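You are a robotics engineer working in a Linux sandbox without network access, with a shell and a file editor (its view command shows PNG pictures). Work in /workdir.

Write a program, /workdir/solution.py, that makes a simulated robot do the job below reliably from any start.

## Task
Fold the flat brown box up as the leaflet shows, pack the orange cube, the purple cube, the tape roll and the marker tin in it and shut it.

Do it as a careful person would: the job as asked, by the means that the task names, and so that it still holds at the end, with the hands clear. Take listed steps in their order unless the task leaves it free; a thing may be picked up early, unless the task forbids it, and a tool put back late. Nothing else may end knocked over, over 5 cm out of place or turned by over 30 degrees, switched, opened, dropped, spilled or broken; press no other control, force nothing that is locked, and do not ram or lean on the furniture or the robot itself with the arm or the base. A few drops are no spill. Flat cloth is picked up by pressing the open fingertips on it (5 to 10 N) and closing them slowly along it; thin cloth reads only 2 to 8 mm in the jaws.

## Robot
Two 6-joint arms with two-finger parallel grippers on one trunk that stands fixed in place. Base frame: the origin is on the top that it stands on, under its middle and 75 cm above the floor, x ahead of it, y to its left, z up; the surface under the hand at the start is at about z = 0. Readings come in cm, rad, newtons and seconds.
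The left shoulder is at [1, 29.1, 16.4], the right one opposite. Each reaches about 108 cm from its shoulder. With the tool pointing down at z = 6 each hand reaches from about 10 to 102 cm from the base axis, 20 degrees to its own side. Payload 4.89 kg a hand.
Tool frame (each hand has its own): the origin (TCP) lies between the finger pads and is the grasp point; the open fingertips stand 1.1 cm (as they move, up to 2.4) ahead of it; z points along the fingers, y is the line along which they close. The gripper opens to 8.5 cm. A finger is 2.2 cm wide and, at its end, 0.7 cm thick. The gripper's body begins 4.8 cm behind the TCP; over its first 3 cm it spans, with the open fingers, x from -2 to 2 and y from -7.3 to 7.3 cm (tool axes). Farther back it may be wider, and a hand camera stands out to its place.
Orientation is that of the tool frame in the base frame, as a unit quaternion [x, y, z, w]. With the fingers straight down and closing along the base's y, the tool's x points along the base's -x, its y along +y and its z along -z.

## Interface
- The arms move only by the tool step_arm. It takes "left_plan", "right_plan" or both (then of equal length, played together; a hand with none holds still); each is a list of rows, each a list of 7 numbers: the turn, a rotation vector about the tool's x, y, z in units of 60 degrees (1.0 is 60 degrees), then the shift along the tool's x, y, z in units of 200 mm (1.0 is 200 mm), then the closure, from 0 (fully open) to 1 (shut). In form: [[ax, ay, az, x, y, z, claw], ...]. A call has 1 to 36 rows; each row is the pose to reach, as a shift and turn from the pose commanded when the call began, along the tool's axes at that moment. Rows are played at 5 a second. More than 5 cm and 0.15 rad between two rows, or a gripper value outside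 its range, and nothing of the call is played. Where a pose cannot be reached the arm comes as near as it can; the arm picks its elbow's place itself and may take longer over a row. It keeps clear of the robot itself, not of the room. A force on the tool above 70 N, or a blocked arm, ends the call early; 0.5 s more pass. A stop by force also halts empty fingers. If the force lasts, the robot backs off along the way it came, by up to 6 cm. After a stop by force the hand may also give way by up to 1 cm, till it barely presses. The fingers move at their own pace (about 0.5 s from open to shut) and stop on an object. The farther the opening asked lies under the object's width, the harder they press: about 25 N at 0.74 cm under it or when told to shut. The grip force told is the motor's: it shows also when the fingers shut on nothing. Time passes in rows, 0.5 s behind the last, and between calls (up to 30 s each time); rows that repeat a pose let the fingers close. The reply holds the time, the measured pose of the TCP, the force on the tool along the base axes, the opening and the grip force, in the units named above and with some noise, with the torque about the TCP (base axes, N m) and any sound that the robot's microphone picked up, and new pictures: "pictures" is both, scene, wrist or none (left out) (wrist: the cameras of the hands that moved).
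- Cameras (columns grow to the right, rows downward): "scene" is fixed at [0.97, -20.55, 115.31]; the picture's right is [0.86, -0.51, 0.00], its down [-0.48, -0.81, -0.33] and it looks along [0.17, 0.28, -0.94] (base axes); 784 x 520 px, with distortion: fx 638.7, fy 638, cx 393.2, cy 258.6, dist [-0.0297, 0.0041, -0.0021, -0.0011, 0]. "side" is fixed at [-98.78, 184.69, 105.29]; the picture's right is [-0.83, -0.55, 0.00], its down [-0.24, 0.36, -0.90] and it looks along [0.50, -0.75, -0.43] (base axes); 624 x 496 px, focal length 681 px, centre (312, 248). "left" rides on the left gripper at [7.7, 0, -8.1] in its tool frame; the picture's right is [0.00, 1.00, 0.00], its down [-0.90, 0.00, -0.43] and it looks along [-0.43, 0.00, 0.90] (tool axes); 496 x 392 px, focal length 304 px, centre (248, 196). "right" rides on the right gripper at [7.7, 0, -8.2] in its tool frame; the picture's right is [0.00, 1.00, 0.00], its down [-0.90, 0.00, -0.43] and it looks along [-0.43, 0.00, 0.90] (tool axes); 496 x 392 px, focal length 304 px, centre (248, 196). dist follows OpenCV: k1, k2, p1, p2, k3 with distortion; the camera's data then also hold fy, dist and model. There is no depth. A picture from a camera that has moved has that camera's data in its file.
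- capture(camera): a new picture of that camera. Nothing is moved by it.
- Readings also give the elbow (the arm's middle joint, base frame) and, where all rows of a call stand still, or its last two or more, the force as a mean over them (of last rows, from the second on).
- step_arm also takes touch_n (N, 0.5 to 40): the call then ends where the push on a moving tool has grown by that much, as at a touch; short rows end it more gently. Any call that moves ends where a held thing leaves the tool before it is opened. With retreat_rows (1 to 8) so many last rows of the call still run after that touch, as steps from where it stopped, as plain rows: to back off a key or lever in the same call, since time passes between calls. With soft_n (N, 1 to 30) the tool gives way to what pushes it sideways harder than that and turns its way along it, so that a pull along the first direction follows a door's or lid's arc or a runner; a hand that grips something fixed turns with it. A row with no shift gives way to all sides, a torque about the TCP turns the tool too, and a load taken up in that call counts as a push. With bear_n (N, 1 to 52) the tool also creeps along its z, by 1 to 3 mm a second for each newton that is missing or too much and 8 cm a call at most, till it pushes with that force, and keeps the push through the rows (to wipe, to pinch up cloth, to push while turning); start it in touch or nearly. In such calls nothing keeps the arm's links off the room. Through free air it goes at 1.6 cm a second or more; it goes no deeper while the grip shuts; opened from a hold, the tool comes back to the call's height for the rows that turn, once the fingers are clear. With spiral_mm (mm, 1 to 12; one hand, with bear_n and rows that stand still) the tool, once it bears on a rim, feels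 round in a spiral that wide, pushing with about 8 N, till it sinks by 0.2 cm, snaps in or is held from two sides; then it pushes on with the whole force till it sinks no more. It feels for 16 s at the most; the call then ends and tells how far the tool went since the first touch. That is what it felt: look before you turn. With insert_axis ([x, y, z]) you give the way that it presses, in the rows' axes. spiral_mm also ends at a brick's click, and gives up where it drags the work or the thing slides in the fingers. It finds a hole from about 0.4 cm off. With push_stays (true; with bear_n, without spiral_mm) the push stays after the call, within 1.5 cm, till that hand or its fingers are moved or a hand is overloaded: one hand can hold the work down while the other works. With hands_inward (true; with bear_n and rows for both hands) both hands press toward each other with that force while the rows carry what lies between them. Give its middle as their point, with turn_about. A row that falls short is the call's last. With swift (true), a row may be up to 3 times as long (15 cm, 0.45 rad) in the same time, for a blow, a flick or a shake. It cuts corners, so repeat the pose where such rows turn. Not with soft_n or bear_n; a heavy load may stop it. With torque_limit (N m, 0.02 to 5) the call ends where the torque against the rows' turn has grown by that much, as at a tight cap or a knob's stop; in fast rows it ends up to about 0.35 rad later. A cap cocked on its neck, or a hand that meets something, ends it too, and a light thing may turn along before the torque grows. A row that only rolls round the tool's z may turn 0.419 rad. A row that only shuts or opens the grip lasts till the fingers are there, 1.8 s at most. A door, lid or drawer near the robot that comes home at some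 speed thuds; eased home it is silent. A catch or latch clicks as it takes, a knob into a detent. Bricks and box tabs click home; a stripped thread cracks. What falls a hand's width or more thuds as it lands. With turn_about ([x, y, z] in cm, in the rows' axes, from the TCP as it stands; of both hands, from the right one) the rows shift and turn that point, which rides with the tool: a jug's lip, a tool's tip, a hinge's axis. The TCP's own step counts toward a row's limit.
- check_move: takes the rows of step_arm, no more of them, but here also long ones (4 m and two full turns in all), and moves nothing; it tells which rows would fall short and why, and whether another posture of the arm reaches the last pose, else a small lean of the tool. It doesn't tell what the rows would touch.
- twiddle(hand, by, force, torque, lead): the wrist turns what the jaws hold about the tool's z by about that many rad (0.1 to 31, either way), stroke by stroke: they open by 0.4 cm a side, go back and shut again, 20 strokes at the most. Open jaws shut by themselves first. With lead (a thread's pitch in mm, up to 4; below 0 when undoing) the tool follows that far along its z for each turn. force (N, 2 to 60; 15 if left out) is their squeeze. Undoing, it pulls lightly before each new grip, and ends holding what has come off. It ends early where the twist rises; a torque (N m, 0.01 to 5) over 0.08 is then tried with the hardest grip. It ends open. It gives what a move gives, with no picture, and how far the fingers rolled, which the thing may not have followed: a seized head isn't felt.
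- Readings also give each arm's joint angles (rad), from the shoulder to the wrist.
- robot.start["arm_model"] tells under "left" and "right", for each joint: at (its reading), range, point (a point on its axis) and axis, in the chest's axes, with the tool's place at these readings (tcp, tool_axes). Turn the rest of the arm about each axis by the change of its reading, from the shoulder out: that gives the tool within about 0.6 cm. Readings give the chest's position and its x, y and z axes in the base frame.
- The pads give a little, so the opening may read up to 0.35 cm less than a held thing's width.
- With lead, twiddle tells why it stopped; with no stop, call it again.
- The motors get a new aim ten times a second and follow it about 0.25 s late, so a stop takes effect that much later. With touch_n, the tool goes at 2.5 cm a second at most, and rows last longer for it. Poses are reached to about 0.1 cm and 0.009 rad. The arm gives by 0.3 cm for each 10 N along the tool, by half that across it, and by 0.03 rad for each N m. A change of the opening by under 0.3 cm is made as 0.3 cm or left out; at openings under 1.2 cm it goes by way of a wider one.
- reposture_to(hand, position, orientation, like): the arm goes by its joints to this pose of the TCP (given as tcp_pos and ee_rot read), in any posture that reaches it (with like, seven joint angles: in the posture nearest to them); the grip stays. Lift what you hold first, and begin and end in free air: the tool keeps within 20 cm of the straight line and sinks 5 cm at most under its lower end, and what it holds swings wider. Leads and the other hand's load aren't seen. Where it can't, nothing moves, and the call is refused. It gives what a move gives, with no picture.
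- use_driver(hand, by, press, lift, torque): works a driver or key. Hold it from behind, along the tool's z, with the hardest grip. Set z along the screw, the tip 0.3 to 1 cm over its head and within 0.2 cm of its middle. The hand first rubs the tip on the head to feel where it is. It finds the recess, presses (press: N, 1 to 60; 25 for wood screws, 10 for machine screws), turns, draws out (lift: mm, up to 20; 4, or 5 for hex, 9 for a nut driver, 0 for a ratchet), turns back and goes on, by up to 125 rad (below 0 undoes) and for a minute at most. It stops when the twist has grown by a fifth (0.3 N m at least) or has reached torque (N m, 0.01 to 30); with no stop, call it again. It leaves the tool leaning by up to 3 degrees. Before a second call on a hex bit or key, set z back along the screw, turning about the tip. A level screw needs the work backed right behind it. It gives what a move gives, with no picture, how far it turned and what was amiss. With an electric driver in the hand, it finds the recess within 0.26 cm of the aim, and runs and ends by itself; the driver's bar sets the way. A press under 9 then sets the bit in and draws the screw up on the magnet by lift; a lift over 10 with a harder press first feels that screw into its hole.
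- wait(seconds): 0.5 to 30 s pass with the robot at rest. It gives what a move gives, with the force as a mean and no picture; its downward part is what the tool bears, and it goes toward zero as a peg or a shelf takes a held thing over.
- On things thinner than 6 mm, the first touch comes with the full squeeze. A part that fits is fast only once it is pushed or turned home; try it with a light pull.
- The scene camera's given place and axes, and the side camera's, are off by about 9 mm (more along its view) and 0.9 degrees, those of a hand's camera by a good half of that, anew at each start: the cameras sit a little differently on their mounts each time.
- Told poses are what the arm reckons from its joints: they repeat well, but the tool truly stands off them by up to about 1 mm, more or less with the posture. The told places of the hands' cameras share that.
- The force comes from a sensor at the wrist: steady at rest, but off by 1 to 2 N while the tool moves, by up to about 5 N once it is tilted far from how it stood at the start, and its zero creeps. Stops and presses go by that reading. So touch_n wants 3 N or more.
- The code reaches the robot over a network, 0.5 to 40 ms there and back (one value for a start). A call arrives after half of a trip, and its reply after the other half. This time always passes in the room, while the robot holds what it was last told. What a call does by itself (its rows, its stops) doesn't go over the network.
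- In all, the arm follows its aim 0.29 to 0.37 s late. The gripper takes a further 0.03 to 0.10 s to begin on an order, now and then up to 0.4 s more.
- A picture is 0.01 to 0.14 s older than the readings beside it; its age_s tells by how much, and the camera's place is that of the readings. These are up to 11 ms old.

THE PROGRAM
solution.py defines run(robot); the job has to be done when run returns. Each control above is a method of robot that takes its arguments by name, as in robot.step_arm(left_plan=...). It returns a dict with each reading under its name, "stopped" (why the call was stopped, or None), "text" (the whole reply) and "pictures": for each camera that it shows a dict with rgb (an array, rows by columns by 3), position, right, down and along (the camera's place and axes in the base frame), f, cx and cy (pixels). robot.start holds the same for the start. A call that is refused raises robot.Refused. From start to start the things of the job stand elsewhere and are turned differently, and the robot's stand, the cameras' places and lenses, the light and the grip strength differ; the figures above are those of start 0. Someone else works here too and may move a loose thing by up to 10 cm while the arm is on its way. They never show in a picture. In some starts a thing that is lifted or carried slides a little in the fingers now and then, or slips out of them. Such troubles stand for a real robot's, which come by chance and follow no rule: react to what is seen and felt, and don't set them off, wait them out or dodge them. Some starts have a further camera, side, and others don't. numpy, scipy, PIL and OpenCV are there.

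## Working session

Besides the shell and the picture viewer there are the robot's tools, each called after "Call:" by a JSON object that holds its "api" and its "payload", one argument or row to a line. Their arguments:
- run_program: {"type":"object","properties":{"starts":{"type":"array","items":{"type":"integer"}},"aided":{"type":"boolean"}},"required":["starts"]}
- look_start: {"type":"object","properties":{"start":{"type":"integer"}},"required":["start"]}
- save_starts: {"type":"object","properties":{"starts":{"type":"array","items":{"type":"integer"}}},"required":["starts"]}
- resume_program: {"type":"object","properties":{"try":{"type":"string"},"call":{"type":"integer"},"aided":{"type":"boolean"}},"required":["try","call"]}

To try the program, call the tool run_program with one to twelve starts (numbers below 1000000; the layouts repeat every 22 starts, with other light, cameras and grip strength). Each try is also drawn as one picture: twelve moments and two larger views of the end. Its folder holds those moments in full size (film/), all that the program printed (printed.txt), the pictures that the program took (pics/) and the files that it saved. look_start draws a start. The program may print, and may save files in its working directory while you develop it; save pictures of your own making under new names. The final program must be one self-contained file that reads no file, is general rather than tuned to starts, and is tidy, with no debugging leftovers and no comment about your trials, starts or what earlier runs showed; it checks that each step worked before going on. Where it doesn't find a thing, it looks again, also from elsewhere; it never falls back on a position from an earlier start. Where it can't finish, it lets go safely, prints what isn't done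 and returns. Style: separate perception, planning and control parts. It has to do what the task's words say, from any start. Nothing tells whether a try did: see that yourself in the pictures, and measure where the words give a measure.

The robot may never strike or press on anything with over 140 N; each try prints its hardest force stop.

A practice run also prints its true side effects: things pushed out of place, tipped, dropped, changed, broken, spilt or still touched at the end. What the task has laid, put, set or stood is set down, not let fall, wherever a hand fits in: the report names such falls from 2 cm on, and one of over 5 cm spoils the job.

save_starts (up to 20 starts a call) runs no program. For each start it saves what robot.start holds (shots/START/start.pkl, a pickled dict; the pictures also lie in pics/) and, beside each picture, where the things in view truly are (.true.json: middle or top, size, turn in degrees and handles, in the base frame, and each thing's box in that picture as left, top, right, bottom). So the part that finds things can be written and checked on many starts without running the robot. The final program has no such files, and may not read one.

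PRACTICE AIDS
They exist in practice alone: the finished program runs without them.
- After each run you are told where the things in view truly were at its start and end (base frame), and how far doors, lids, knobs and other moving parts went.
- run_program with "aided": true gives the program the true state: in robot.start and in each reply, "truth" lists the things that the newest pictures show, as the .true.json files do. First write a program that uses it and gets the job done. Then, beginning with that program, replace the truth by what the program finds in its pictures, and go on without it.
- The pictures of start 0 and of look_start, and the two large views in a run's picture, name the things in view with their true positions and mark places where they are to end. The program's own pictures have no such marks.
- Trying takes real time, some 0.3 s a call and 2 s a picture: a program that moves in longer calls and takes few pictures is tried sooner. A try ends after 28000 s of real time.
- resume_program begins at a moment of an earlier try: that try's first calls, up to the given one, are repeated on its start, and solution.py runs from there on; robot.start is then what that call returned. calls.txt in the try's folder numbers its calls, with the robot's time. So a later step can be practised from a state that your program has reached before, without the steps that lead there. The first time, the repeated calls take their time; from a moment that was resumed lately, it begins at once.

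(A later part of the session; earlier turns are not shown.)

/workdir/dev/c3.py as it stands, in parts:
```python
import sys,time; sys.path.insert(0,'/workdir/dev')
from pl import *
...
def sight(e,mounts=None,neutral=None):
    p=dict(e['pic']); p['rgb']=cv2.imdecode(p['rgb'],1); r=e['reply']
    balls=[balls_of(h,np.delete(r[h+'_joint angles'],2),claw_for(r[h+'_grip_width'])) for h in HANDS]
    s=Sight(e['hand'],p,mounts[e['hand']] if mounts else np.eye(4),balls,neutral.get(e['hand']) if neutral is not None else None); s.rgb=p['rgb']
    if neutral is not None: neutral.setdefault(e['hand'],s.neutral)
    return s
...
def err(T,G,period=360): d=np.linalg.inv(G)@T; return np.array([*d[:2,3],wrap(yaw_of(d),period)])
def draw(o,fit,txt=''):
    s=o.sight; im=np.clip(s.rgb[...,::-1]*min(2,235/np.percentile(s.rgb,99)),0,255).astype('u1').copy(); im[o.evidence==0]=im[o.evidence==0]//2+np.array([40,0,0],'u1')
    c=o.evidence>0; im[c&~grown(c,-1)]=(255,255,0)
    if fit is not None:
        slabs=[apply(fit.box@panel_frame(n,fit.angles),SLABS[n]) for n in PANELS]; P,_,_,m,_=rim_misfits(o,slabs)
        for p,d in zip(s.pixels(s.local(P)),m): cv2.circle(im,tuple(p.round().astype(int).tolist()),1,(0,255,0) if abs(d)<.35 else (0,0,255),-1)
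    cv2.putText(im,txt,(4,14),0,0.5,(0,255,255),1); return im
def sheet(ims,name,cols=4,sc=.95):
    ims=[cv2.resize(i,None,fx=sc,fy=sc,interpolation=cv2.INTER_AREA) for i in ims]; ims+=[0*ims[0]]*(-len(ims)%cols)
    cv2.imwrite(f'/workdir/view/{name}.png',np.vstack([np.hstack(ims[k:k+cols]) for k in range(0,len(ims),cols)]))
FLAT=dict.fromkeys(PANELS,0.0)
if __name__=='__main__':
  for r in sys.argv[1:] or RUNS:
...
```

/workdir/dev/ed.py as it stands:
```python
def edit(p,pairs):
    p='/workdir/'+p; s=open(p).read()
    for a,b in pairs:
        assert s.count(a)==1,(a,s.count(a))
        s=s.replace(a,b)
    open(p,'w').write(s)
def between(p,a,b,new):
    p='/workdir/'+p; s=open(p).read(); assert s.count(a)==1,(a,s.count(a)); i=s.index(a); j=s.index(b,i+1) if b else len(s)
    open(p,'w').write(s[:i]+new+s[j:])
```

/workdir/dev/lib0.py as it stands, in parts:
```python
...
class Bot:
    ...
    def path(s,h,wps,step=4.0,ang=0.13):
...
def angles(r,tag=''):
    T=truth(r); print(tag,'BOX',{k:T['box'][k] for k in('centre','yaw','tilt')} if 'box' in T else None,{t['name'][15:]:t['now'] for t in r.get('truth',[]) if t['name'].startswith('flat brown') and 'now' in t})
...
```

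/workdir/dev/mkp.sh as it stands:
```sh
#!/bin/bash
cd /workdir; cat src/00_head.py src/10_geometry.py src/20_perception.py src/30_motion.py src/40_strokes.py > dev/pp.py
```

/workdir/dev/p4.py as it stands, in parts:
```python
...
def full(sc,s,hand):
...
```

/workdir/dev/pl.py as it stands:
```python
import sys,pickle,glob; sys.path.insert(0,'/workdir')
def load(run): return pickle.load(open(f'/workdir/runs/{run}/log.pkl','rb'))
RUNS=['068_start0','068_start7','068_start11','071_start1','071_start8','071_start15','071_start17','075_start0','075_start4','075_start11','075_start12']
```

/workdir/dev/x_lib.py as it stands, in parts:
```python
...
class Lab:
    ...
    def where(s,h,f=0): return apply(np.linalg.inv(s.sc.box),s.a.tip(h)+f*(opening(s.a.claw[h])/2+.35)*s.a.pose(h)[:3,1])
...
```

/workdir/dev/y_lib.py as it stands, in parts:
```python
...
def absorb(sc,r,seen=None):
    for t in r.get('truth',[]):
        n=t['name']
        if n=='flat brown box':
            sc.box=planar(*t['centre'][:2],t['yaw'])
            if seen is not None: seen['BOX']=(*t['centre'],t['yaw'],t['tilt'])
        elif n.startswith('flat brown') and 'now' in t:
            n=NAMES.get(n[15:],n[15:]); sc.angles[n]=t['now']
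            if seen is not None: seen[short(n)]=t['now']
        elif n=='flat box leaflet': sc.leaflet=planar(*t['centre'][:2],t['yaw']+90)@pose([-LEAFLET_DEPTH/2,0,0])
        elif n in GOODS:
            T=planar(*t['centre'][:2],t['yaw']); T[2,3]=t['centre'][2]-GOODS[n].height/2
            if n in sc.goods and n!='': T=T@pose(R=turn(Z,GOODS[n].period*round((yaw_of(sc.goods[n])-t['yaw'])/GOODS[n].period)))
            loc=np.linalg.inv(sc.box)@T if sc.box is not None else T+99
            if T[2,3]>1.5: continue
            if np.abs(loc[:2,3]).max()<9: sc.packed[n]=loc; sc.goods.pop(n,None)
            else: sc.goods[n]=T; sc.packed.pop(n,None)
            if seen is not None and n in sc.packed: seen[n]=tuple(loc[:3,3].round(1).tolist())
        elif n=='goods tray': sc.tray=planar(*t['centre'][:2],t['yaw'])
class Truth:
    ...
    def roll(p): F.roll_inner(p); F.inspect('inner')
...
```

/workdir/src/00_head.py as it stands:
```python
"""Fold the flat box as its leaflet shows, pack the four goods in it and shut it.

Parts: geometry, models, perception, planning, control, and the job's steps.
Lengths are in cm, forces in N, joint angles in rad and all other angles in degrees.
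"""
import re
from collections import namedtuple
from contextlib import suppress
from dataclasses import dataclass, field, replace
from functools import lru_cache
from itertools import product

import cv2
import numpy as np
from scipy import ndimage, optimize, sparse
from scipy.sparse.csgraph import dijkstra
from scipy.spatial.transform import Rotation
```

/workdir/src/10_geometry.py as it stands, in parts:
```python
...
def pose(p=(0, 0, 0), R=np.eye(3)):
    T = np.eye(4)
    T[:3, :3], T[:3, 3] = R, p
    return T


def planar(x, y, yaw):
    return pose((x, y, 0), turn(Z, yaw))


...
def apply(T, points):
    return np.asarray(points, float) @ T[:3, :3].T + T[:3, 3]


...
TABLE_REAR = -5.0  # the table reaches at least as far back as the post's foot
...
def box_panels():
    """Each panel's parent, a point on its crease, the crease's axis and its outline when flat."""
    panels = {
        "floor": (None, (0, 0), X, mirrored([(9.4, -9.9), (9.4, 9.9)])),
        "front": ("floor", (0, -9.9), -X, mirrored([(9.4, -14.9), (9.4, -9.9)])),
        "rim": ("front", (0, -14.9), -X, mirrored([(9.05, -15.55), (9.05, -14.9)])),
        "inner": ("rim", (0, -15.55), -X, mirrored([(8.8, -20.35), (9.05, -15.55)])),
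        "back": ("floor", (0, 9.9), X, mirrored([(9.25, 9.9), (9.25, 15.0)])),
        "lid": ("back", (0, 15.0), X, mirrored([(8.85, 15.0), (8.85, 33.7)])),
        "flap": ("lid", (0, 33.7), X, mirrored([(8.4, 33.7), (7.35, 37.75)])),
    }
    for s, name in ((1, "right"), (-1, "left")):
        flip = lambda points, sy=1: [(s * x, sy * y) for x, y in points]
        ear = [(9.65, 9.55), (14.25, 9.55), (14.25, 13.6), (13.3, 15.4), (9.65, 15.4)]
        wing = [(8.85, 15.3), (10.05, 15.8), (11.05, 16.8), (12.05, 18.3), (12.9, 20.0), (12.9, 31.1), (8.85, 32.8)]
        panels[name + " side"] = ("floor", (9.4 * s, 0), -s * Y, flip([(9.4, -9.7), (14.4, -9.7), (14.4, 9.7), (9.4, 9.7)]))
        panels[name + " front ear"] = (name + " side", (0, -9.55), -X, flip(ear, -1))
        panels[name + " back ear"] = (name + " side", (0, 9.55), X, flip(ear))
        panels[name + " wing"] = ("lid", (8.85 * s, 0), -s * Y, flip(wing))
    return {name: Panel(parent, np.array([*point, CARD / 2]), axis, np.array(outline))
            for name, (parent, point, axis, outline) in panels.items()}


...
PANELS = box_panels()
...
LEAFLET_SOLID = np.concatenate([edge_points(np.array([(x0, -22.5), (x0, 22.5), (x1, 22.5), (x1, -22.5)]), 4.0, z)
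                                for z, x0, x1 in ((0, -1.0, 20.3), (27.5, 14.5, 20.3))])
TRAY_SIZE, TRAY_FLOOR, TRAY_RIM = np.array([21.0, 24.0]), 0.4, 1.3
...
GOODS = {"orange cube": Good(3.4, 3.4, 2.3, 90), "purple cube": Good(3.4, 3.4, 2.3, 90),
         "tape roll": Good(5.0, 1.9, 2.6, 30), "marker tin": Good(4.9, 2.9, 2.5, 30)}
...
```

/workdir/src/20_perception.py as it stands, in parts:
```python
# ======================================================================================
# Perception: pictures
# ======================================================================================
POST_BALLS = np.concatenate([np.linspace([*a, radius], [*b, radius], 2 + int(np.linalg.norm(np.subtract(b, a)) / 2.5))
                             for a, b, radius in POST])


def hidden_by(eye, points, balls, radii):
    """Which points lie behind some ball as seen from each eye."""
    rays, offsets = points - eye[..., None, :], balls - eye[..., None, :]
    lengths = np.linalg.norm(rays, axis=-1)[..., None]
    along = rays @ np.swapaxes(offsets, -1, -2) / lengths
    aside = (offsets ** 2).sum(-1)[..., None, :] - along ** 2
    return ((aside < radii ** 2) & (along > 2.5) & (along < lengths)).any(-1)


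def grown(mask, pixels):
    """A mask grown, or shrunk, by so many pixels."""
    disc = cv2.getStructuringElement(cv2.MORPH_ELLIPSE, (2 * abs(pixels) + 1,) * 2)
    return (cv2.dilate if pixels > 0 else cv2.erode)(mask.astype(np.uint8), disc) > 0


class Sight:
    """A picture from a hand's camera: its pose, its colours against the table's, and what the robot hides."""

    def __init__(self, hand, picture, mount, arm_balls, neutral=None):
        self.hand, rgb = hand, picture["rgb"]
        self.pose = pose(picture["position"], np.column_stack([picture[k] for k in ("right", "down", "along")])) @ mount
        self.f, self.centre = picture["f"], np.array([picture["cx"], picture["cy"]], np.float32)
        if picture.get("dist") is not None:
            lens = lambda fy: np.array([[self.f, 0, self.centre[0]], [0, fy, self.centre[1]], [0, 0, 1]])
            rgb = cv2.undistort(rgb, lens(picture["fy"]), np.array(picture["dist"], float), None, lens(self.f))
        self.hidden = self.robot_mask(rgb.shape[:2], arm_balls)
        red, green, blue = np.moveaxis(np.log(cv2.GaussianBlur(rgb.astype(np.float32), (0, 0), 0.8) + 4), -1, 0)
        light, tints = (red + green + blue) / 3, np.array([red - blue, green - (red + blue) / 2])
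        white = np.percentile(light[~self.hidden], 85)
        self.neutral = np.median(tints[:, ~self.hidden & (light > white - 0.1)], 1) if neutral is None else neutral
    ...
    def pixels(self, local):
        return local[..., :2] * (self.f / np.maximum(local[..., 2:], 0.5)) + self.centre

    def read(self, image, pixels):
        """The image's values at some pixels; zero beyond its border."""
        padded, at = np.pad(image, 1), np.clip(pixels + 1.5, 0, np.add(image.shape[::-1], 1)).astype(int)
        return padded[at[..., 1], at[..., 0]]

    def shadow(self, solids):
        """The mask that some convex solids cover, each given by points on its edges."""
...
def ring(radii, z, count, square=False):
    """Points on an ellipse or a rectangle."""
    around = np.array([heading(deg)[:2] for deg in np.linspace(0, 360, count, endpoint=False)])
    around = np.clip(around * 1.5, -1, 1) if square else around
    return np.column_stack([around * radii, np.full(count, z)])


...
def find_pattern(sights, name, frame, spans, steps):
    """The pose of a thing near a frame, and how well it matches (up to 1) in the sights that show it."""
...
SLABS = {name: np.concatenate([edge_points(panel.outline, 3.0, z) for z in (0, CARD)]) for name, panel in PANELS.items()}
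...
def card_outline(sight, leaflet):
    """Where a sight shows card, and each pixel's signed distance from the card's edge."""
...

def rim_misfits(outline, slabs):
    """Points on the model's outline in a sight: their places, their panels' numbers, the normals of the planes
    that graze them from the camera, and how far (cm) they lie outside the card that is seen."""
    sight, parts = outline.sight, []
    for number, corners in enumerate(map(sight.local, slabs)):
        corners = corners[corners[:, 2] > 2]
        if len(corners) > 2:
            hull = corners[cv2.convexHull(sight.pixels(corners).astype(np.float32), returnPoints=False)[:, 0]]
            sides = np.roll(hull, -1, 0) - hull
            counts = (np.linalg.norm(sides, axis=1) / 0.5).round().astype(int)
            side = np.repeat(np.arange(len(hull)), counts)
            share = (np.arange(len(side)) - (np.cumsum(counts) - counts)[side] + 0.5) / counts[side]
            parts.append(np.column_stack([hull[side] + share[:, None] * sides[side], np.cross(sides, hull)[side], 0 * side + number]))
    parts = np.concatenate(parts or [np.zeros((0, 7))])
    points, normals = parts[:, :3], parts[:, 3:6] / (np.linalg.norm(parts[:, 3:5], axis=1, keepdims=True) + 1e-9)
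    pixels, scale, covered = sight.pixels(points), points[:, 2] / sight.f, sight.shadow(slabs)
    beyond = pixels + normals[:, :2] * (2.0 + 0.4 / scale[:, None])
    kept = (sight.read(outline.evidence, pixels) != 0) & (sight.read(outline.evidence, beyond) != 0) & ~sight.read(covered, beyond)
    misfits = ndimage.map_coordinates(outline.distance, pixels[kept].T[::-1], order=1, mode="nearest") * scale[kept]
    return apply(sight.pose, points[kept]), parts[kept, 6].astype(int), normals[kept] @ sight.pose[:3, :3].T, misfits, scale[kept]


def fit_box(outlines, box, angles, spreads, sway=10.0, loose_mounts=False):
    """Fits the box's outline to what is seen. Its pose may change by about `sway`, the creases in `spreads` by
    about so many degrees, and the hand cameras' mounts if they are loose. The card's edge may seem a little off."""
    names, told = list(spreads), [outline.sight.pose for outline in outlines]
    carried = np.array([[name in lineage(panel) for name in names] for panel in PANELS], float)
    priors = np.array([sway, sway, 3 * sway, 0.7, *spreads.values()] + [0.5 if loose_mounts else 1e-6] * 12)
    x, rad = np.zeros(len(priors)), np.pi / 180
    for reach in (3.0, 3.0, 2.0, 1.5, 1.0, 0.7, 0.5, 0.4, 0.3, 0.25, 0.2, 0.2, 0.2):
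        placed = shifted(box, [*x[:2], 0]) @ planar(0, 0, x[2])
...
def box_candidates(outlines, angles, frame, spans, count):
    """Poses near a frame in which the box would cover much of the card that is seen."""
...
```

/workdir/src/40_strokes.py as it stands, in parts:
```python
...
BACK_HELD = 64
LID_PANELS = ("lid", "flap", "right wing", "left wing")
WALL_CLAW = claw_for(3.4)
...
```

View /workdir/view/a.png

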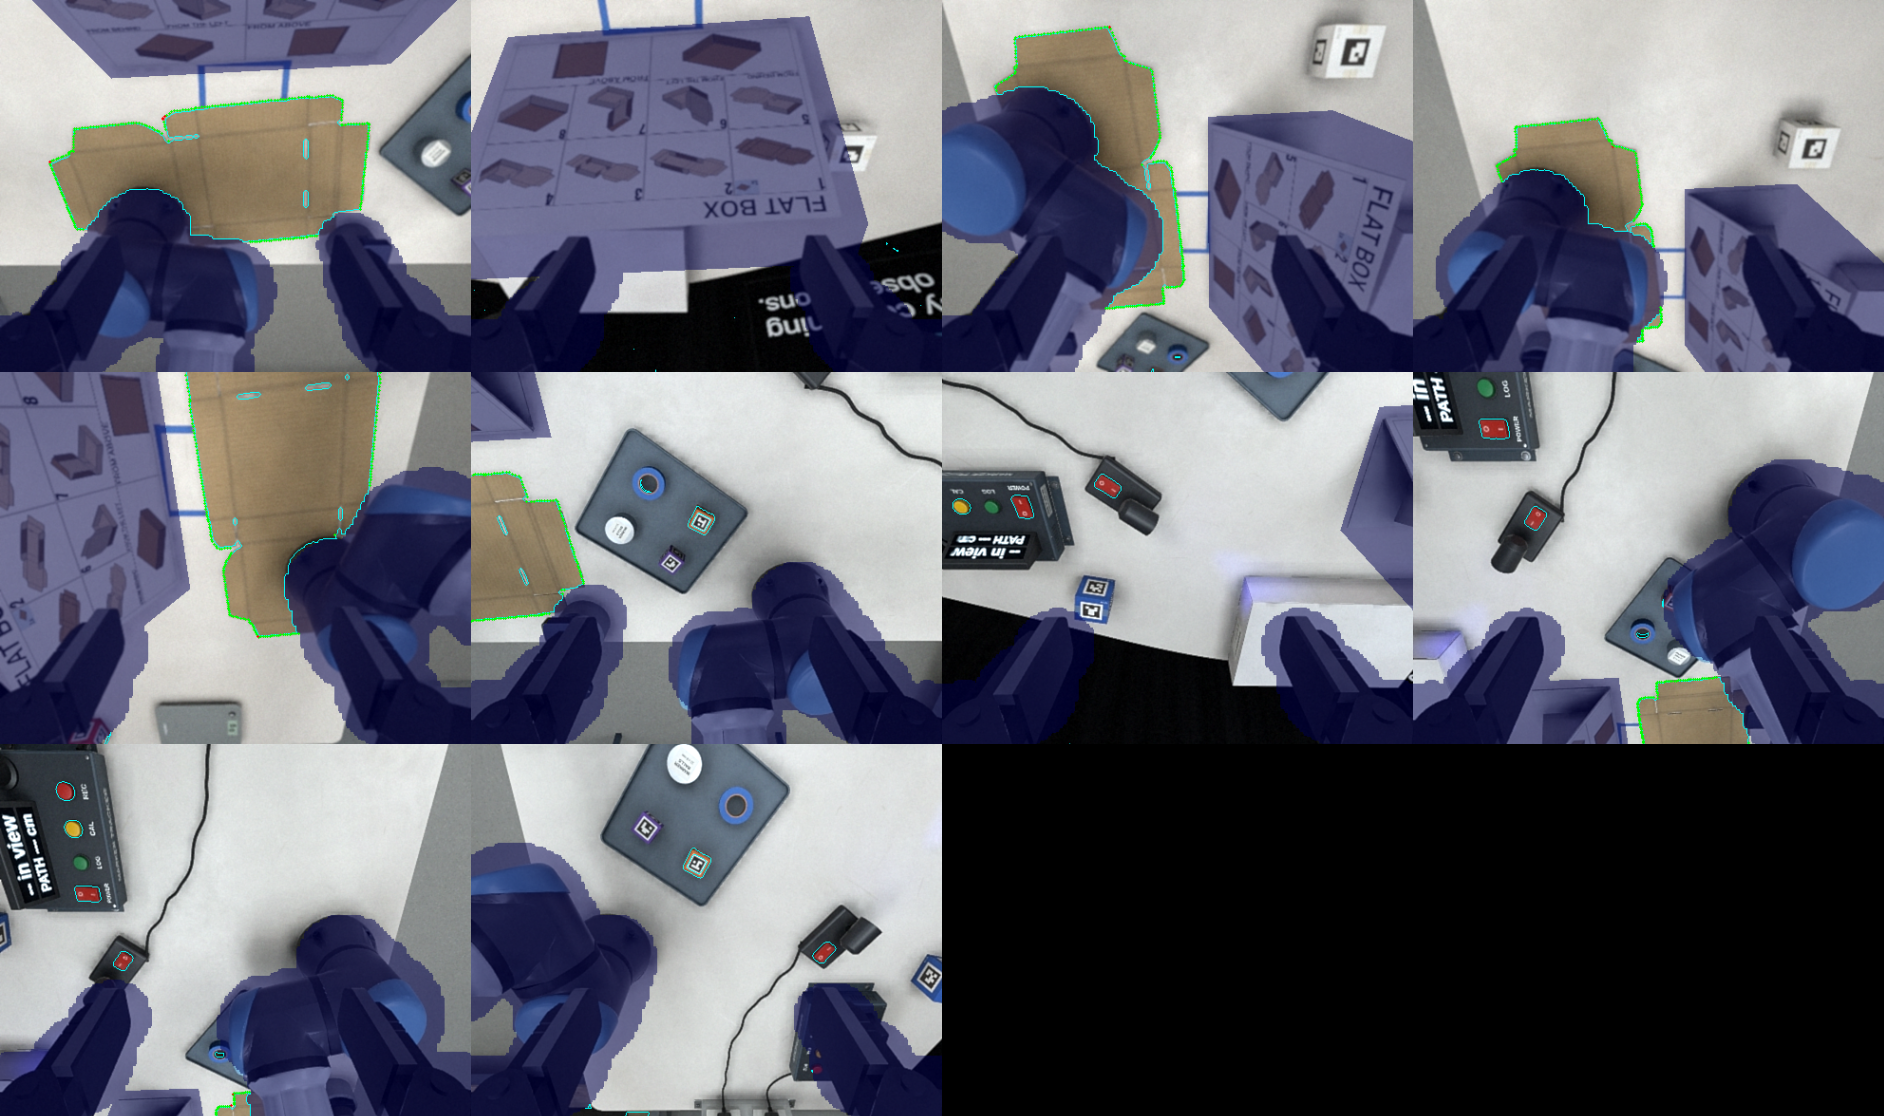

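```bash
cd /workdir; cat > dev/c4.py <<'E'
from c3 import *
def short(n): return n.replace('right ','R').replace('left ','L').replace('front ear','FE').replace('back ear','BE')
def calibrate(L):
    N={}; es=[e for e in L if e['tag']=='survey']; k=len(es); es=L[:k+1]; S=[sight(e,None,N) for e in es]; g=L[k]
    lf,m=find_pattern(S,'leaflet',planar(42,0,0),(24,42,45),(1.5,1.5,5))
    O=[card_outline(s,lf) for s in S]; C=box_candidates(O,FLAT,planar(25,0,0),(26,50,180),4)
    F=[fit_box(O,c,FLAT,{},loose_mounts=True) for c in C]; f=max(F,key=lambda f:f.overlap)
    print('  leaflet',err(lf,g['leaflet']),round(m,2),'box',[(round(float(k.overlap),2),round(float(k.agreement),2),int(err(k.box,g['box'])[2])) for k in F],err(f.box,g['box']))
    return N,f.mounts,lf
if __name__=='__main__':
  rng=np.random.default_rng(0)
  for r in sys.argv[1:] or RUNS:
    L=load(r)
    if L[0]['tag']!='survey': continue
    print(r); N,M,lf=calibrate(L); E=[]; ims=[]; t=time.time()
    for i,e in enumerate(L):
        if not e['tag'].startswith('look') or not any(t['name']=='flat brown box' for t in e['truth']): continue
        o=card_outline(sight(e,M,N),lf); A=dict(e['angles']); named=e['tag'][5:]
        named={'inner':['front','rim','inner'],'flap':['flap','lid'],'lid':['back','lid','flap','right wing','left wing']}.get(named,[named] if named else [])
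        sp={n:25 if n in named else 3 for n in PANELS if n in named or abs(A[n])>3}
        A0={n:A[n]+(rng.normal(0,8) if n in named else 0) for n in A}
        f=fit_box([o],e['box']@planar(*rng.normal(0,[1,1,3])),A0,sp); d=err(f.box,e['box']); E.append(d)
        da={short(n):round(f.angles[n]-A[n]) for n in named}
        if np.abs(d[:2]).max()>.25 or abs(d[2])>1 or f.agreement<.9 or max(map(abs,da.values()),default=0)>6:
            print('   ',i,e['tag'],e['hand'],d,da,round(f.agreement,2),f.length,round(f.overlap,2)); ims.append(draw(o,f,f'{r} {i}'))
    E=np.array(E); print('   n',len(E),'mean',E.mean(0),'sd',E.std(0),round((time.time()-t)/len(E),2),flush=True)
    if ims: sheet(ims,'e'+r)
E
OMP_NUM_THREADS=1 python3 dev/c4.py; cat feas/*.txt | cut -c1-330
```

```text
068_start0
  leaflet [ 0.55 -0.14 -1.  ] 0.84 box [(0.83, 0.45, -177), (0.92, 0.98, 0), (0.77, 0.24, 172), (0.43, 0.07, -57)] [ 0.08 -0.11  0.37]
    30 look right front ear left [ 0.04  0.03 -0.28] {'RFE': 7} 0.99 91.5 0.99
   n 10 mean [0.07 0.01 0.1 ] sd [0.05 0.07 0.44] 0.06
068_start7
  leaflet [0.07 0.28 1.  ] 0.89 box [(0.87, 0.43, -177), (0.94, 0.99, 0), (0.8, 0.24, -169), (0.33, 0.09, 85)] [-0.05  0.25 -0.63]
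    22 look left side right [ 0.    0.18 -0.23] {'Lside': -9} 0.89 179.0 0.96
    32 look left front ear left [ 0.06 -0.04 -0.34] {'LFE': 7} 1.0 128.0 0.98
    46 look left back ear left [0.12 0.08 0.28] {'LBE': 7} 1.0 111.0 0.99
    53 look inner left [ 0.05 -0.21  0.33] {'front': -6, 'rim': -2, 'inner': 14} 0.97 133.0 0.99
    70 look inner left [ 0.18 -0.1   0.04] {'front': 4, 'rim': -14, 'inner': -9} 0.98 189.5 0.99
    77 look flap right [ 0.01 -0.29  0.06] {'flap': 4, 'lid': 2} 1.0 206.5 0.98
    117 look lid left [-0.01  0.08  0.3 ] {'back': 0, 'lid': 1, 'flap': -24, 'Rwing': 3, 'Lwing': -2} 0.91 161.0 0.96
   n 19 mean [0.07 0.03 0.08] sd [0.07 0.13 0.31] 0.07
068_start11
  leaflet [ 0.65  0.5  -2.  ] 0.68 box [(0.85, 0.49, -176), (0.92, 1.0, 0), (0.79, 0.29, 174), (0.04, 0.17, 78)] [-0.02 -0.1  -0.05]
   n 11 mean [0.04 0.   0.19] sd [0.09 0.12 0.32] 0.06
071_start1
  leaflet [ 0.41  0.07 -1.  ] 0.9 box [(0.93, 0.99, 0), (0.85, 0.46, -176), (0.73, 0.21, 170), (0.39, 0.2, 113)] [ 0.04 -0.05  0.26]
    32 look left front ear left [ 0.38 -0.1   0.09] {'LFE': -5} 0.98 137.5 0.98
    58 look inner left [0.06 0.11 0.5 ] {'front': -8, 'rim': -1, 'inner': 13} 0.98 166.0 0.99
    75 look inner left [ 0.03 -0.05  0.  ] {'front': 3, 'rim': -64, 'inner': 11} 0.99 208.5 0.98
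   n 13 mean [ 0.11 -0.01  0.08] sd [0.1  0.09 0.28] 0.06
071_start8
  leaflet [ 0.1 -0.  -1. ] 0.8 box [(0.94, 0.99, 0), (0.87, 0.42, -177), (0.74, 0.16, -165), (0.4, 0.19, 72)] [ 0.11 -0.07 -0.11]
    15 look right side right [ 0.23  0.02 -0.07] {'Rside': -7} 0.98 165.5 0.98
    39 look right back ear right [-0.1  -0.25  0.13] {'RBE': 0} 0.99 85.0 0.99
    53 look inner left [-0.01 -0.27 -0.16] {'front': 2, 'rim': 5, 'inner': -5} 1.0 106.0 0.99
    70 look inner left [-0.17 -0.09  0.41] {'front': 1, 'rim': -51, 'inner': -43} 0.96 199.5 0.99
   n 13 mean [ 0.04 -0.1  -0.02] sd [0.11 0.09 0.27] 0.07
071_start15
  leaflet [0.46 0.49 0.  ] 0.94 box [(0.93, 0.99, 0), (0.85, 0.47, -177), (0.77, 0.22, 173), (0.48, 0.11, 47)] [ 0.14 -0.18 -0.2 ]
    37 look left back ear left [ 0.07 -0.01  0.02] {'LBE': -10} 0.97 159.5 0.99
    44 look right front ear right [0.33 0.12 0.49] {'RFE': -1} 0.98 160.0 0.98
   n 9 mean [ 0.1  -0.03  0.09] sd [0.11 0.12 0.27] 0.06
071_start17
  leaflet [ 0.26  0.49 -1.  ] 0.8 box [(0.85, 0.38, -178), (0.93, 0.98, 0), (0.74, 0.19, -166), (0.46, 0.07, -30)] [-0.03  0.25 -0.13]
    10 look  right [-0.03  0.28 -0.05] {} 0.98 143.0 0.98
    17 look  right [0.13 0.28 0.  ] {} 0.98 139.5 0.98
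    22 look left side left [ 0.26  0.18 -0.08] {'Lside': 1} 0.99 206.5 0.98
    27 look right front ear left [-0.13  0.29 -0.34] {'RFE': -4} 0.94 159.5 0.98
    36 look  right [-0.12  0.26  0.21] {} 0.97 187.0 0.97
    41 look left front ear left [0.04 0.26 0.14] {'LFE': 1} 1.0 133.0 0.99
    46 look left back ear right [-0.07  0.27  0.05] {'LBE': 5} 0.98 191.5 0.98
    55 look inner left [ 0.24  0.16 -0.41] {'front': -3, 'rim': -3, 'inner': 7} 0.99 128.0 0.99
    72 look inner left [ 0.16 -0.01 -0.08] {'front': 2, 'rim': -62, 'inner': 16} 0.98 203.0 0.99
   n 15 mean [ 0.02  0.19 -0.07] sd [0.14 0.1  0.29] 0.06
075_start0
  leaflet [ 0.55 -0.14 -1.  ] 0.83 box [(0.82, 0.44, -177), (0.92, 0.98, 0), (0.72, 0.21, 170), (0.4, 0.07, -56)] [ 0.07 -0.09  0.33]
    27 look right front ear left [-0.01 -0.04  0.17] {'RFE': 7} 0.99 132.5 0.98
    34 look right back ear left [0.12 0.09 0.03] {'RBE': 13} 1.0 176.5 0.98
    55 look inner left [ 0.06 -0.03  0.09] {'front': -1, 'rim': -4, 'inner': 8} 0.97 110.0 0.98
    72 look inner left [ 0.02 -0.1  -0.31] {'front': 2, 'rim': -51, 'inner': 14} 0.99 191.5 0.99
    89 look inner left [-0.03 -0.11  0.62] {'front': 2, 'rim': -55, 'inner': 32} 0.99 196.0 0.99
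    98 look  left [-0.06  0.16  0.09] {} 0.9 219.0 0.98
    114 look  left [ 0.21 -0.04  1.14] {} 0.95 146.0 0.99
   n 21 mean [ 0.06 -0.    0.12] sd [0.07 0.09 0.34] 0.06
075_start4
  leaflet [-0.07 -0.09  0.  ] 0.78 box [(0.86, 0.45, -177), (0.93, 0.99, 0), (0.84, 0.35, 178), (0.35, 0.14, 131)] [-0.08  0.09 -0.33]
    36 look  left [-0.04  0.28  0.17] {} 0.94 201.0 0.97
    48 look right back ear right [-0.08 -0.06 -0.1 ] {'RBE': 11} 0.98 75.0 0.99
    59 look  left [ 0.03  0.28 -0.14] {} 1.0 175.0 0.98
    76 look inner left [-0.07 -0.04  0.  ] {'front': 4, 'rim': -70, 'inner': 16} 0.98 223.5 0.99
    90 look flap left [0.21 0.2  0.09] {'flap': -8, 'lid': -9} 0.92 165.0 0.99
    92 look  left [-0.02  0.47 -0.29] {} 0.93 149.0 0.98
    99 look  left [-0.03  0.42 -0.13] {} 0.94 167.0 0.97
    101 look  left [-0.08  0.6  -0.44] {} 0.9 166.5 0.98
    108 look  left [0.28 0.32 0.28] {} 0.86 195.0 0.99
   n 22 mean [-0.01  0.15 -0.  ] sd [0.12 0.18 0.26] 0.06
075_start11
  leaflet [ 0.65  0.8  -2.  ] 0.71 box [(0.84, 0.5, -176), (0.9, 0.99, 0), (0.77, 0.28, 174), (0.44, 0.19, 104)] [-0.   -0.09 -0.12]
    70 look inner left [ 0.05 -0.26  0.42] {'front': 3, 'rim': -10, 'inner': -3} 0.97 194.5 0.99
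    75 look flap right [-0.11 -0.3   0.26] {'flap': 5, 'lid': 3} 0.96 193.5 0.99
    113 look lid left [-0.01 -0.24  0.17] {'back': -3, 'lid': 4, 'flap': 7, 'Rwing': -2, 'Lwing': -2} 0.97 191.5 0.99
    118 look  left [-0.13 -0.26  0.13] {} 0.96 227.0 0.97
   n 21 mean [ 0.03 -0.12  0.16] sd [0.1  0.12 0.24] 0.06
075_start12
  leaflet [0.23 0.63 0.  ] 0.9 box [(0.87, 0.37, -178), (0.95, 1.0, 0), (0.6, 0.12, -157), (0.37, 0.19, 75)] [-0.15  0.04  0.27]
    27 look left side right [0.09 0.26 0.6 ] {'Lside': 2} 0.97 169.0 0.98
    34 look  left [-0.15  0.15  0.37] {} 0.88 209.5 0.98
    44 look left front ear left [0.03 0.04 0.49] {'LFE': 2} 0.87 177.5 0.98
    51 look left back ear left [ 0.02  0.14 -0.1 ] {'LBE': 11} 0.98 119.0 0.99
    58 look inner left [0.11 0.09 0.24] {'front': -11, 'rim': 0, 'inner': 15} 0.98 173.5 0.98
    75 look inner left [ 0.05 -0.01 -0.13] {'front': 4, 'rim': -55, 'inner': 8} 0.99 214.0 0.99
    80 look flap right [ 0.03 -0.11  0.02] {'flap': 8, 'lid': 2} 0.99 223.0 0.98
    89 look flap left [0.07 0.35 0.41] {'flap': 10, 'lid': -11} 0.92 198.0 0.98
    91 look  left [ 0.    0.37 -0.19] {} 0.92 164.5 0.98
    98 look  left [ 0.07  0.34 -0.54] {} 0.94 189.0 0.98
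    100 look  left [-0.01  0.39 -0.51] {} 0.93 180.0 0.98
    107 look  left [ 0.03  0.32 -0.4 ] {} 0.9 225.0 0.98
   n 20 mean [0.02 0.15 0.12] sd [0.07 0.15 0.36] 0.06
0 8 88s Lside:l3.0 >(15,17,15) Rside:l2.7 RFE:r2.8 >(19,12,-5) RBE:l3.0 >(25,13,5) LFE:r3.0 >(12,12,45) LBE:l3.0 inner:r3.0 roll:r2.9 >(28,18,90) flap:l3.0 >(12,16,80) swing:l3.0 >(26,6,55) lid:l2.8 >(24,7,55) tape r:r2.5 marker:l2.6 orange:r2.3 purple:l2.2 shut:l1.6
1 7 49s >(13,18,0) Rside:r3.0 >(17,17,20) Lside:l2.7 RFE:r3.0 >(19,15,5) RBE:l3.0 >(18,19,25) LFE:r3.0 >(11,15,55) LBE:l3.0 inner:r3.0 roll:r2.9 >(21,11,70) flap:l3.0 >(12,16,80) swing:l3.0 FAILED there is no place with room for the lid
2 7 132s Rside:r3.0 >(20,15,15) Lside:l2.7 RFE:r3.0 LFE:r2.0 >(27,16,15) RBE:l3.0 >(12,14,55) LBE:l2.9 inner:r3.0 roll:l3.0 flap:l2.0 >(12,16,80) swing:l3.0 >(29,21,100) lid:l1.1 >(26,20,95) tape r:r2.3 marker:r2.4 orange:r2.5 >(24,9,60) purple:l2.5 shut:l1.6
```

```bash
cd /workdir; python3 - <<'E'
import sys; sys.path.insert(0,'dev')
from pl import *
for r,ii in (('075_start4',(90,92,101)),('075_start12',(89,91)),('075_start0',(96,98,114))):
    L=load(r)
    for i in ii: e=L[i]; print(r,i,e['tag'],{t['name'][15:]:t['now'] for t in e['truth'] if 'now' in t and t['name'].startswith('flat brown') and any(k in t['name'] for k in('lid','back wall'))},[e['angles'][k] for k in('back','lid','flap')],[(t['centre'],t['tilt']) for t in e['truth'] if t['name']=='flat brown box'])
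E
```

```text
075_start4 90 look flap {'back wall': -0.0} [-0.0, 48, 59.3] [([12.0, 16.0, 0.2], 0)]
075_start4 92 look  {'back wall': -0.6} [-0.6, 48, 59.6] [([13.1, 15.0, 0.2], 0)]
075_start4 101 look  {'back wall': -0.2} [-0.2, 48, 59.6] [([13.0, 15.1, 0.2], 0)]
075_start12 89 look flap {'back wall': -0.0} [-0.0, 48, 60.2] [([11.9, 16.0, 0.2], 0)]
075_start12 91 look  {'back wall': -0.9} [-0.9, 48, 60.5] [([13.0, 13.0, 0.2], 0)]
075_start0 96 look flap {'left lid wing': 0.9, 'lid': 0.1, 'back wall': -0.1, 'lid flap': 58.4, 'right lid wing': 0.1} [-0.1, 0.1, 58.4] [([27.8, 17.8, 0.2], 0)]
075_start0 98 look  {'right lid wing': 0.1, 'lid': -0.0, 'lid flap': 58.2, 'back wall': -0.0, 'left lid wing': 0.9} [-0.0, -0.0, 58.2] [([12.1, 14.0, 0.2], 0)]
075_start0 114 look  {'back wall': -0.1} [-0.1, 34.8, 58.6] [([26.6, 3.7, 0.2], 0)]
```

View /workdir/view/e075_start4.png

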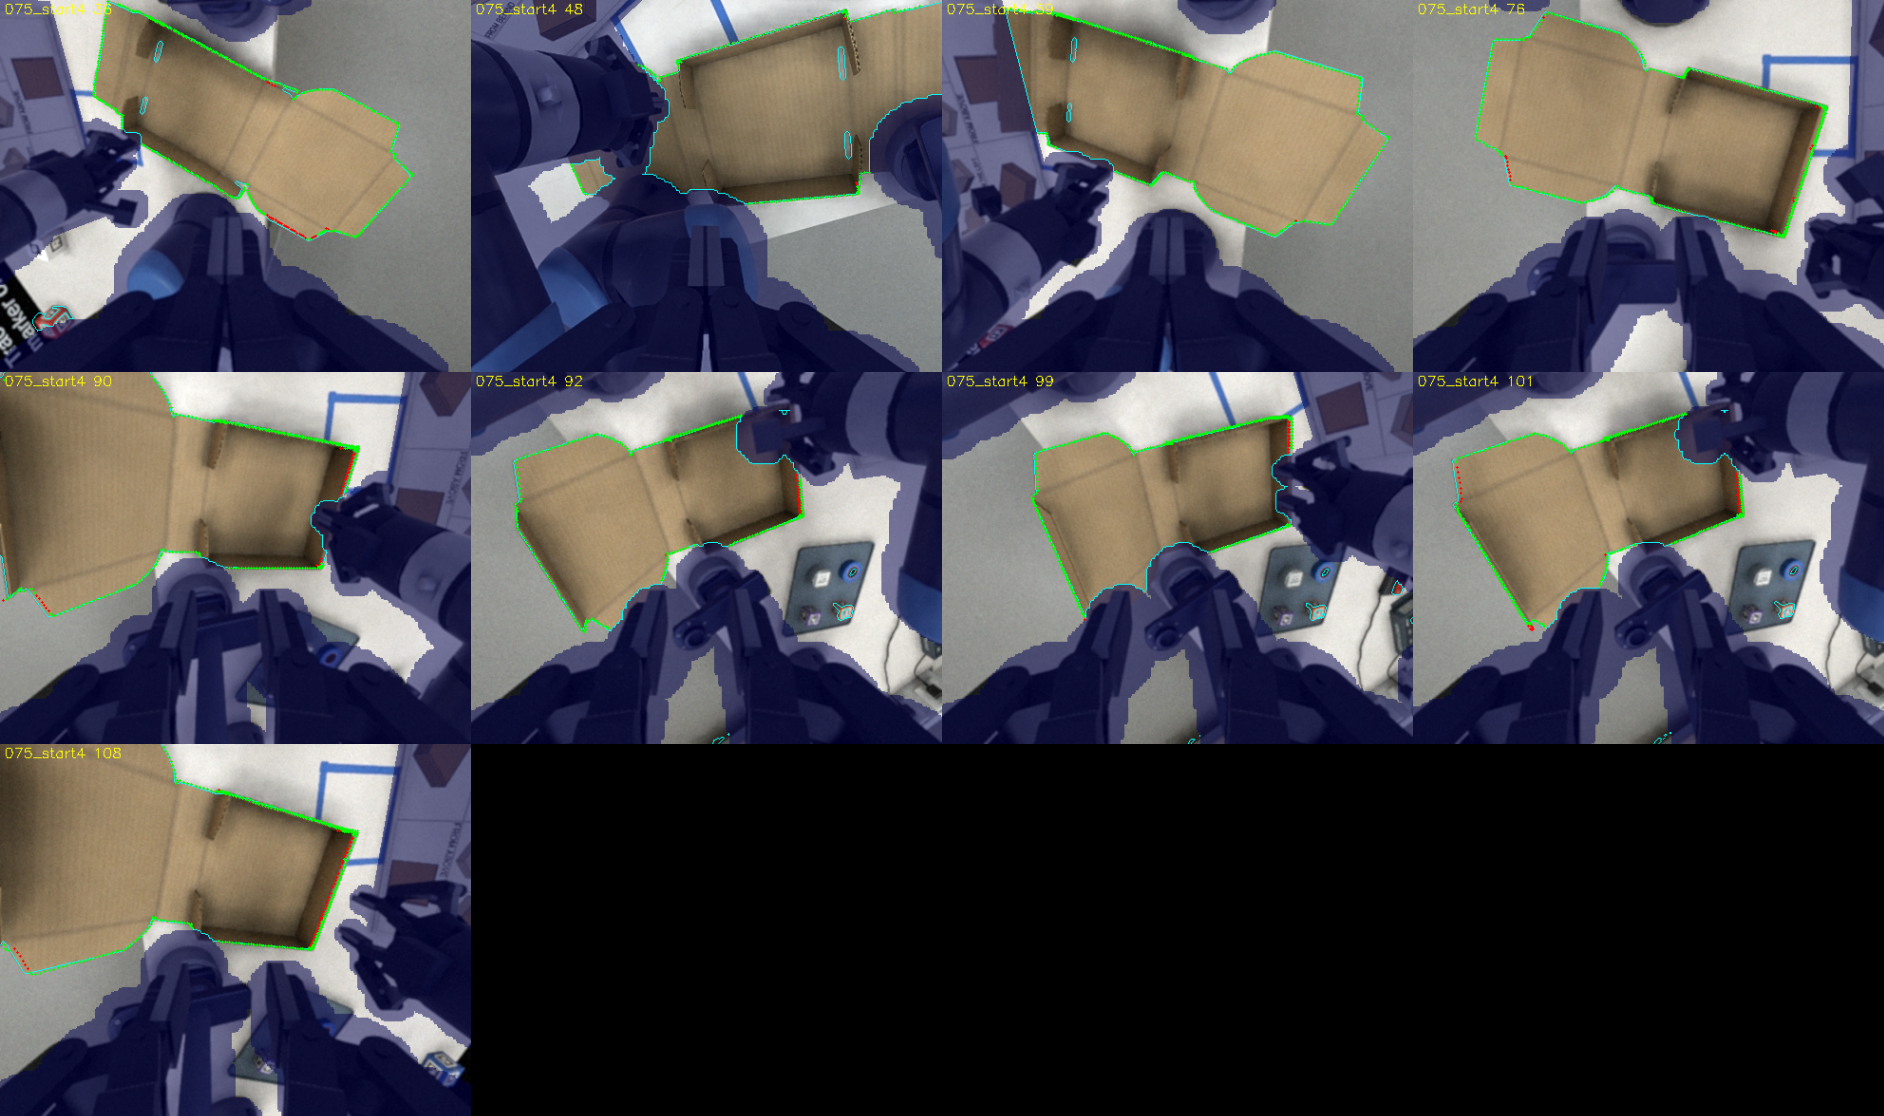

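```bash
cd /workdir; python3 - <<'E'
import sys; sys.path.insert(0,'/workdir/dev')
from ed import *
between('src/20_perception.py','def rim_misfits(','def fit_box(','''def rim_misfits(outline, slabs):
    """Points on the model's outline in a sight: their places, their panels' numbers, the normals of the planes
    that graze them from the camera, how far they lie outside the card that is seen, and a pixel's size there."""
    sight, edges = outline.sight, [np.zeros((0, 7))]
    for number, corners in enumerate(map(sight.local, slabs)):
        corners = corners[corners[:, 2] > 2]
        if len(corners) > 2:
            hull = corners[cv2.convexHull(sight.pixels(corners).astype(np.float32), returnPoints=False)[:, 0]]
            edges.append(np.column_stack([hull, np.roll(hull, -1, 0) - hull, np.full(len(hull), number)]))
    starts, sides, panels = np.split(np.concatenate(edges), [3, 6], 1)
    planes, counts = np.cross(sides, starts), (np.linalg.norm(sides, axis=1) / 0.5).round().astype(int)
    planes /= np.linalg.norm(planes[:, :2], axis=1, keepdims=True) + 1e-9
    edge = np.repeat(np.arange(len(starts)), counts)
    points = starts[edge] + sides[edge] * ((np.arange(len(edge)) - (np.cumsum(counts) - counts)[edge] + 0.5) / counts[edge])[:, None]
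    kept = np.ones(len(edge), bool)
    for probes, depth in ((points, 0.03), (points + 0.5 * planes[edge] * [1, 1, 0], 0.0)):
        kept &= sight.read(outline.evidence, sight.pixels(probes)) != 0
        kept &= (np.maximum.reduceat(probes @ planes.T, np.unique(panels, return_index=True)[1], 1) > -depth).all(1)
    points, edge, scale = points[kept], edge[kept], points[kept, 2] / sight.f
    misfits = ndimage.map_coordinates(outline.distance, sight.pixels(points).T[::-1], order=1, mode="nearest") * scale
    return apply(sight.pose, points), panels[edge, 0].astype(int), planes[edge] @ sight.pose[:3, :3].T, misfits, scale


''')
open('/workdir/src/20_perception.py','a').write('''# ======================================================================================
# Perception: whatever else stands on the table
# ======================================================================================
class Clutter:
    """A map of the table's taken cells. What stands on them counts as `height` tall."""
    XS, YS = np.arange(-20.0, 100), np.arange(-110.0, 110)

    def __init__(self, taken, height):
        self.height, self.distances = height, np.minimum(ndimage.distance_transform_edt(~taken), 99.0) - 0.5

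    def distance(self, points):
        cells = np.moveaxis(points[..., :2] - [self.XS[0], self.YS[0]], -1, 0).reshape(2, -1)
        aside = ndimage.map_coordinates(self.distances, cells, order=1, mode="nearest").reshape(points.shape[:-1])
        above = points[..., 2] - self.height
        return np.where(above > 0, np.hypot(np.maximum(aside, 0), above), aside)


GROUND = np.stack(np.meshgrid(Clutter.XS, Clutter.YS, [0.0], indexing="ij"), -1)[:, :, 0]


def find_clutter(sights, known):
    """Maps the places that sharp edges enclose in most sights of them. `known` are solids that explain theirs."""
    taken, seen = np.zeros((2, *GROUND.shape[:2]))
    for sight in sights:
        light = cv2.GaussianBlur(np.maximum(sight.light, -1.5), (0, 0), 1.2)
        unknown = sight.hidden | grown(sight.shadow(known), 9)
        tape = grown((sight.warmth < -0.6) & (sight.light > -1.2), 7)
        things = ((np.hypot(*np.gradient(light)) > 0.035) | (light < -1.3)) & ~unknown & ~tape
        things = ndimage.binary_fill_holes(grown(things, 5))
        local = sight.local(GROUND)
        weight = sight.read(~unknown, sight.pixels(local)) * (sight.pose[2, 3] / np.linalg.norm(local, axis=-1)) ** 4
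        taken, seen = taken + weight * sight.read(things, sight.pixels(local)), seen + weight
    return Clutter((taken > 0.6 * seen) & (seen > 0.05) & (GROUND[..., 0] > TABLE_REAR + 3), 9.0)


''')
E
dev/mkp.sh; cat > dev/c5.py <<'E'
from c4 import *
ims=[]
for r in sys.argv[1:] or RUNS:
    L=load(r)
    if L[0]['tag']!='survey': continue
    N,M,lf=calibrate(L); es=[e for e in L if e['tag']=='survey']; g=L[len(es)]; S=[sight(e,M,N) for e in es]
    tr,mt=find_pattern(S,'tray',planar(28,0,0),(30,85,90),(2,2,9)); print(r,'tray',xyz(tr),round(mt,2),end='')
    for n in GOODS:
        T,m=find_pattern(S,n,tr,(16,16,45*('cube' in n)),(.6,.6,10)); print(' |',n[:4],err(T,g['goods'][n],90) if n in g['goods'] else xyz(T),round(m,2),end='')
    print()
    known=[apply(lf,LEAFLET_SOLID),apply(tr,np.concatenate([ring(TRAY_SIZE/2,z,24,True) for z in (0,3.8)]))]+[apply(g['box'],s) for s in SLABS.values()]
    C=find_clutter(S,known); fine=np.stack(np.meshgrid(np.arange(-20,100,1/3),np.arange(-110,110,1/3),[0.],indexing='ij'),-1)[:,:,0]
    acc=np.zeros(fine.shape); w=np.zeros(fine.shape[:2])
    for s in S:
        loc=s.local(fine); px=s.pixels(loc); k=s.read(~s.hidden,px)*(s.pose[2,3]/np.linalg.norm(loc,axis=-1))**8; w+=k; acc+=k[...,None]*np.stack([s.read(s.rgb[...,c],px) for c in (2,1,0)],-1)
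    im=np.clip(acc/(w[...,None]+1e-9)*1.2,0,255).astype('u1'); t=C.distance(fine)<0; im[grown(t,1)&~t]=(0,0,255); im=im[::-1,::-1].copy(); cv2.putText(im,r,(4,14),0,0.5,(0,255,255),1); ims.append(im)
sheet(ims,'a',3,.97)
E
OMP_NUM_THREADS=1 python3 dev/c5.py 068_start0 068_start7 071_start1 071_start8 071_start15 071_start17 075_start4 075_start11 075_start12 | grep -v leaflet
```

```text
068_start0 tray [ 26.8 -22.4 -91.8] 1.0Traceback (most recent call last):
  File "/workdir/dev/c5.py", line 9, in <module>
    T,m=find_pattern(S,n,tr,(16,16,45*('cube' in n)),(.6,.6,10)); print(' |',n[:4],err(T,g['goods'][n],90) if n in g['goods'] else xyz(T),round(m,2),end='')
                                                                                                                   ~^^^^^^^^^
KeyError: 'goods'
```

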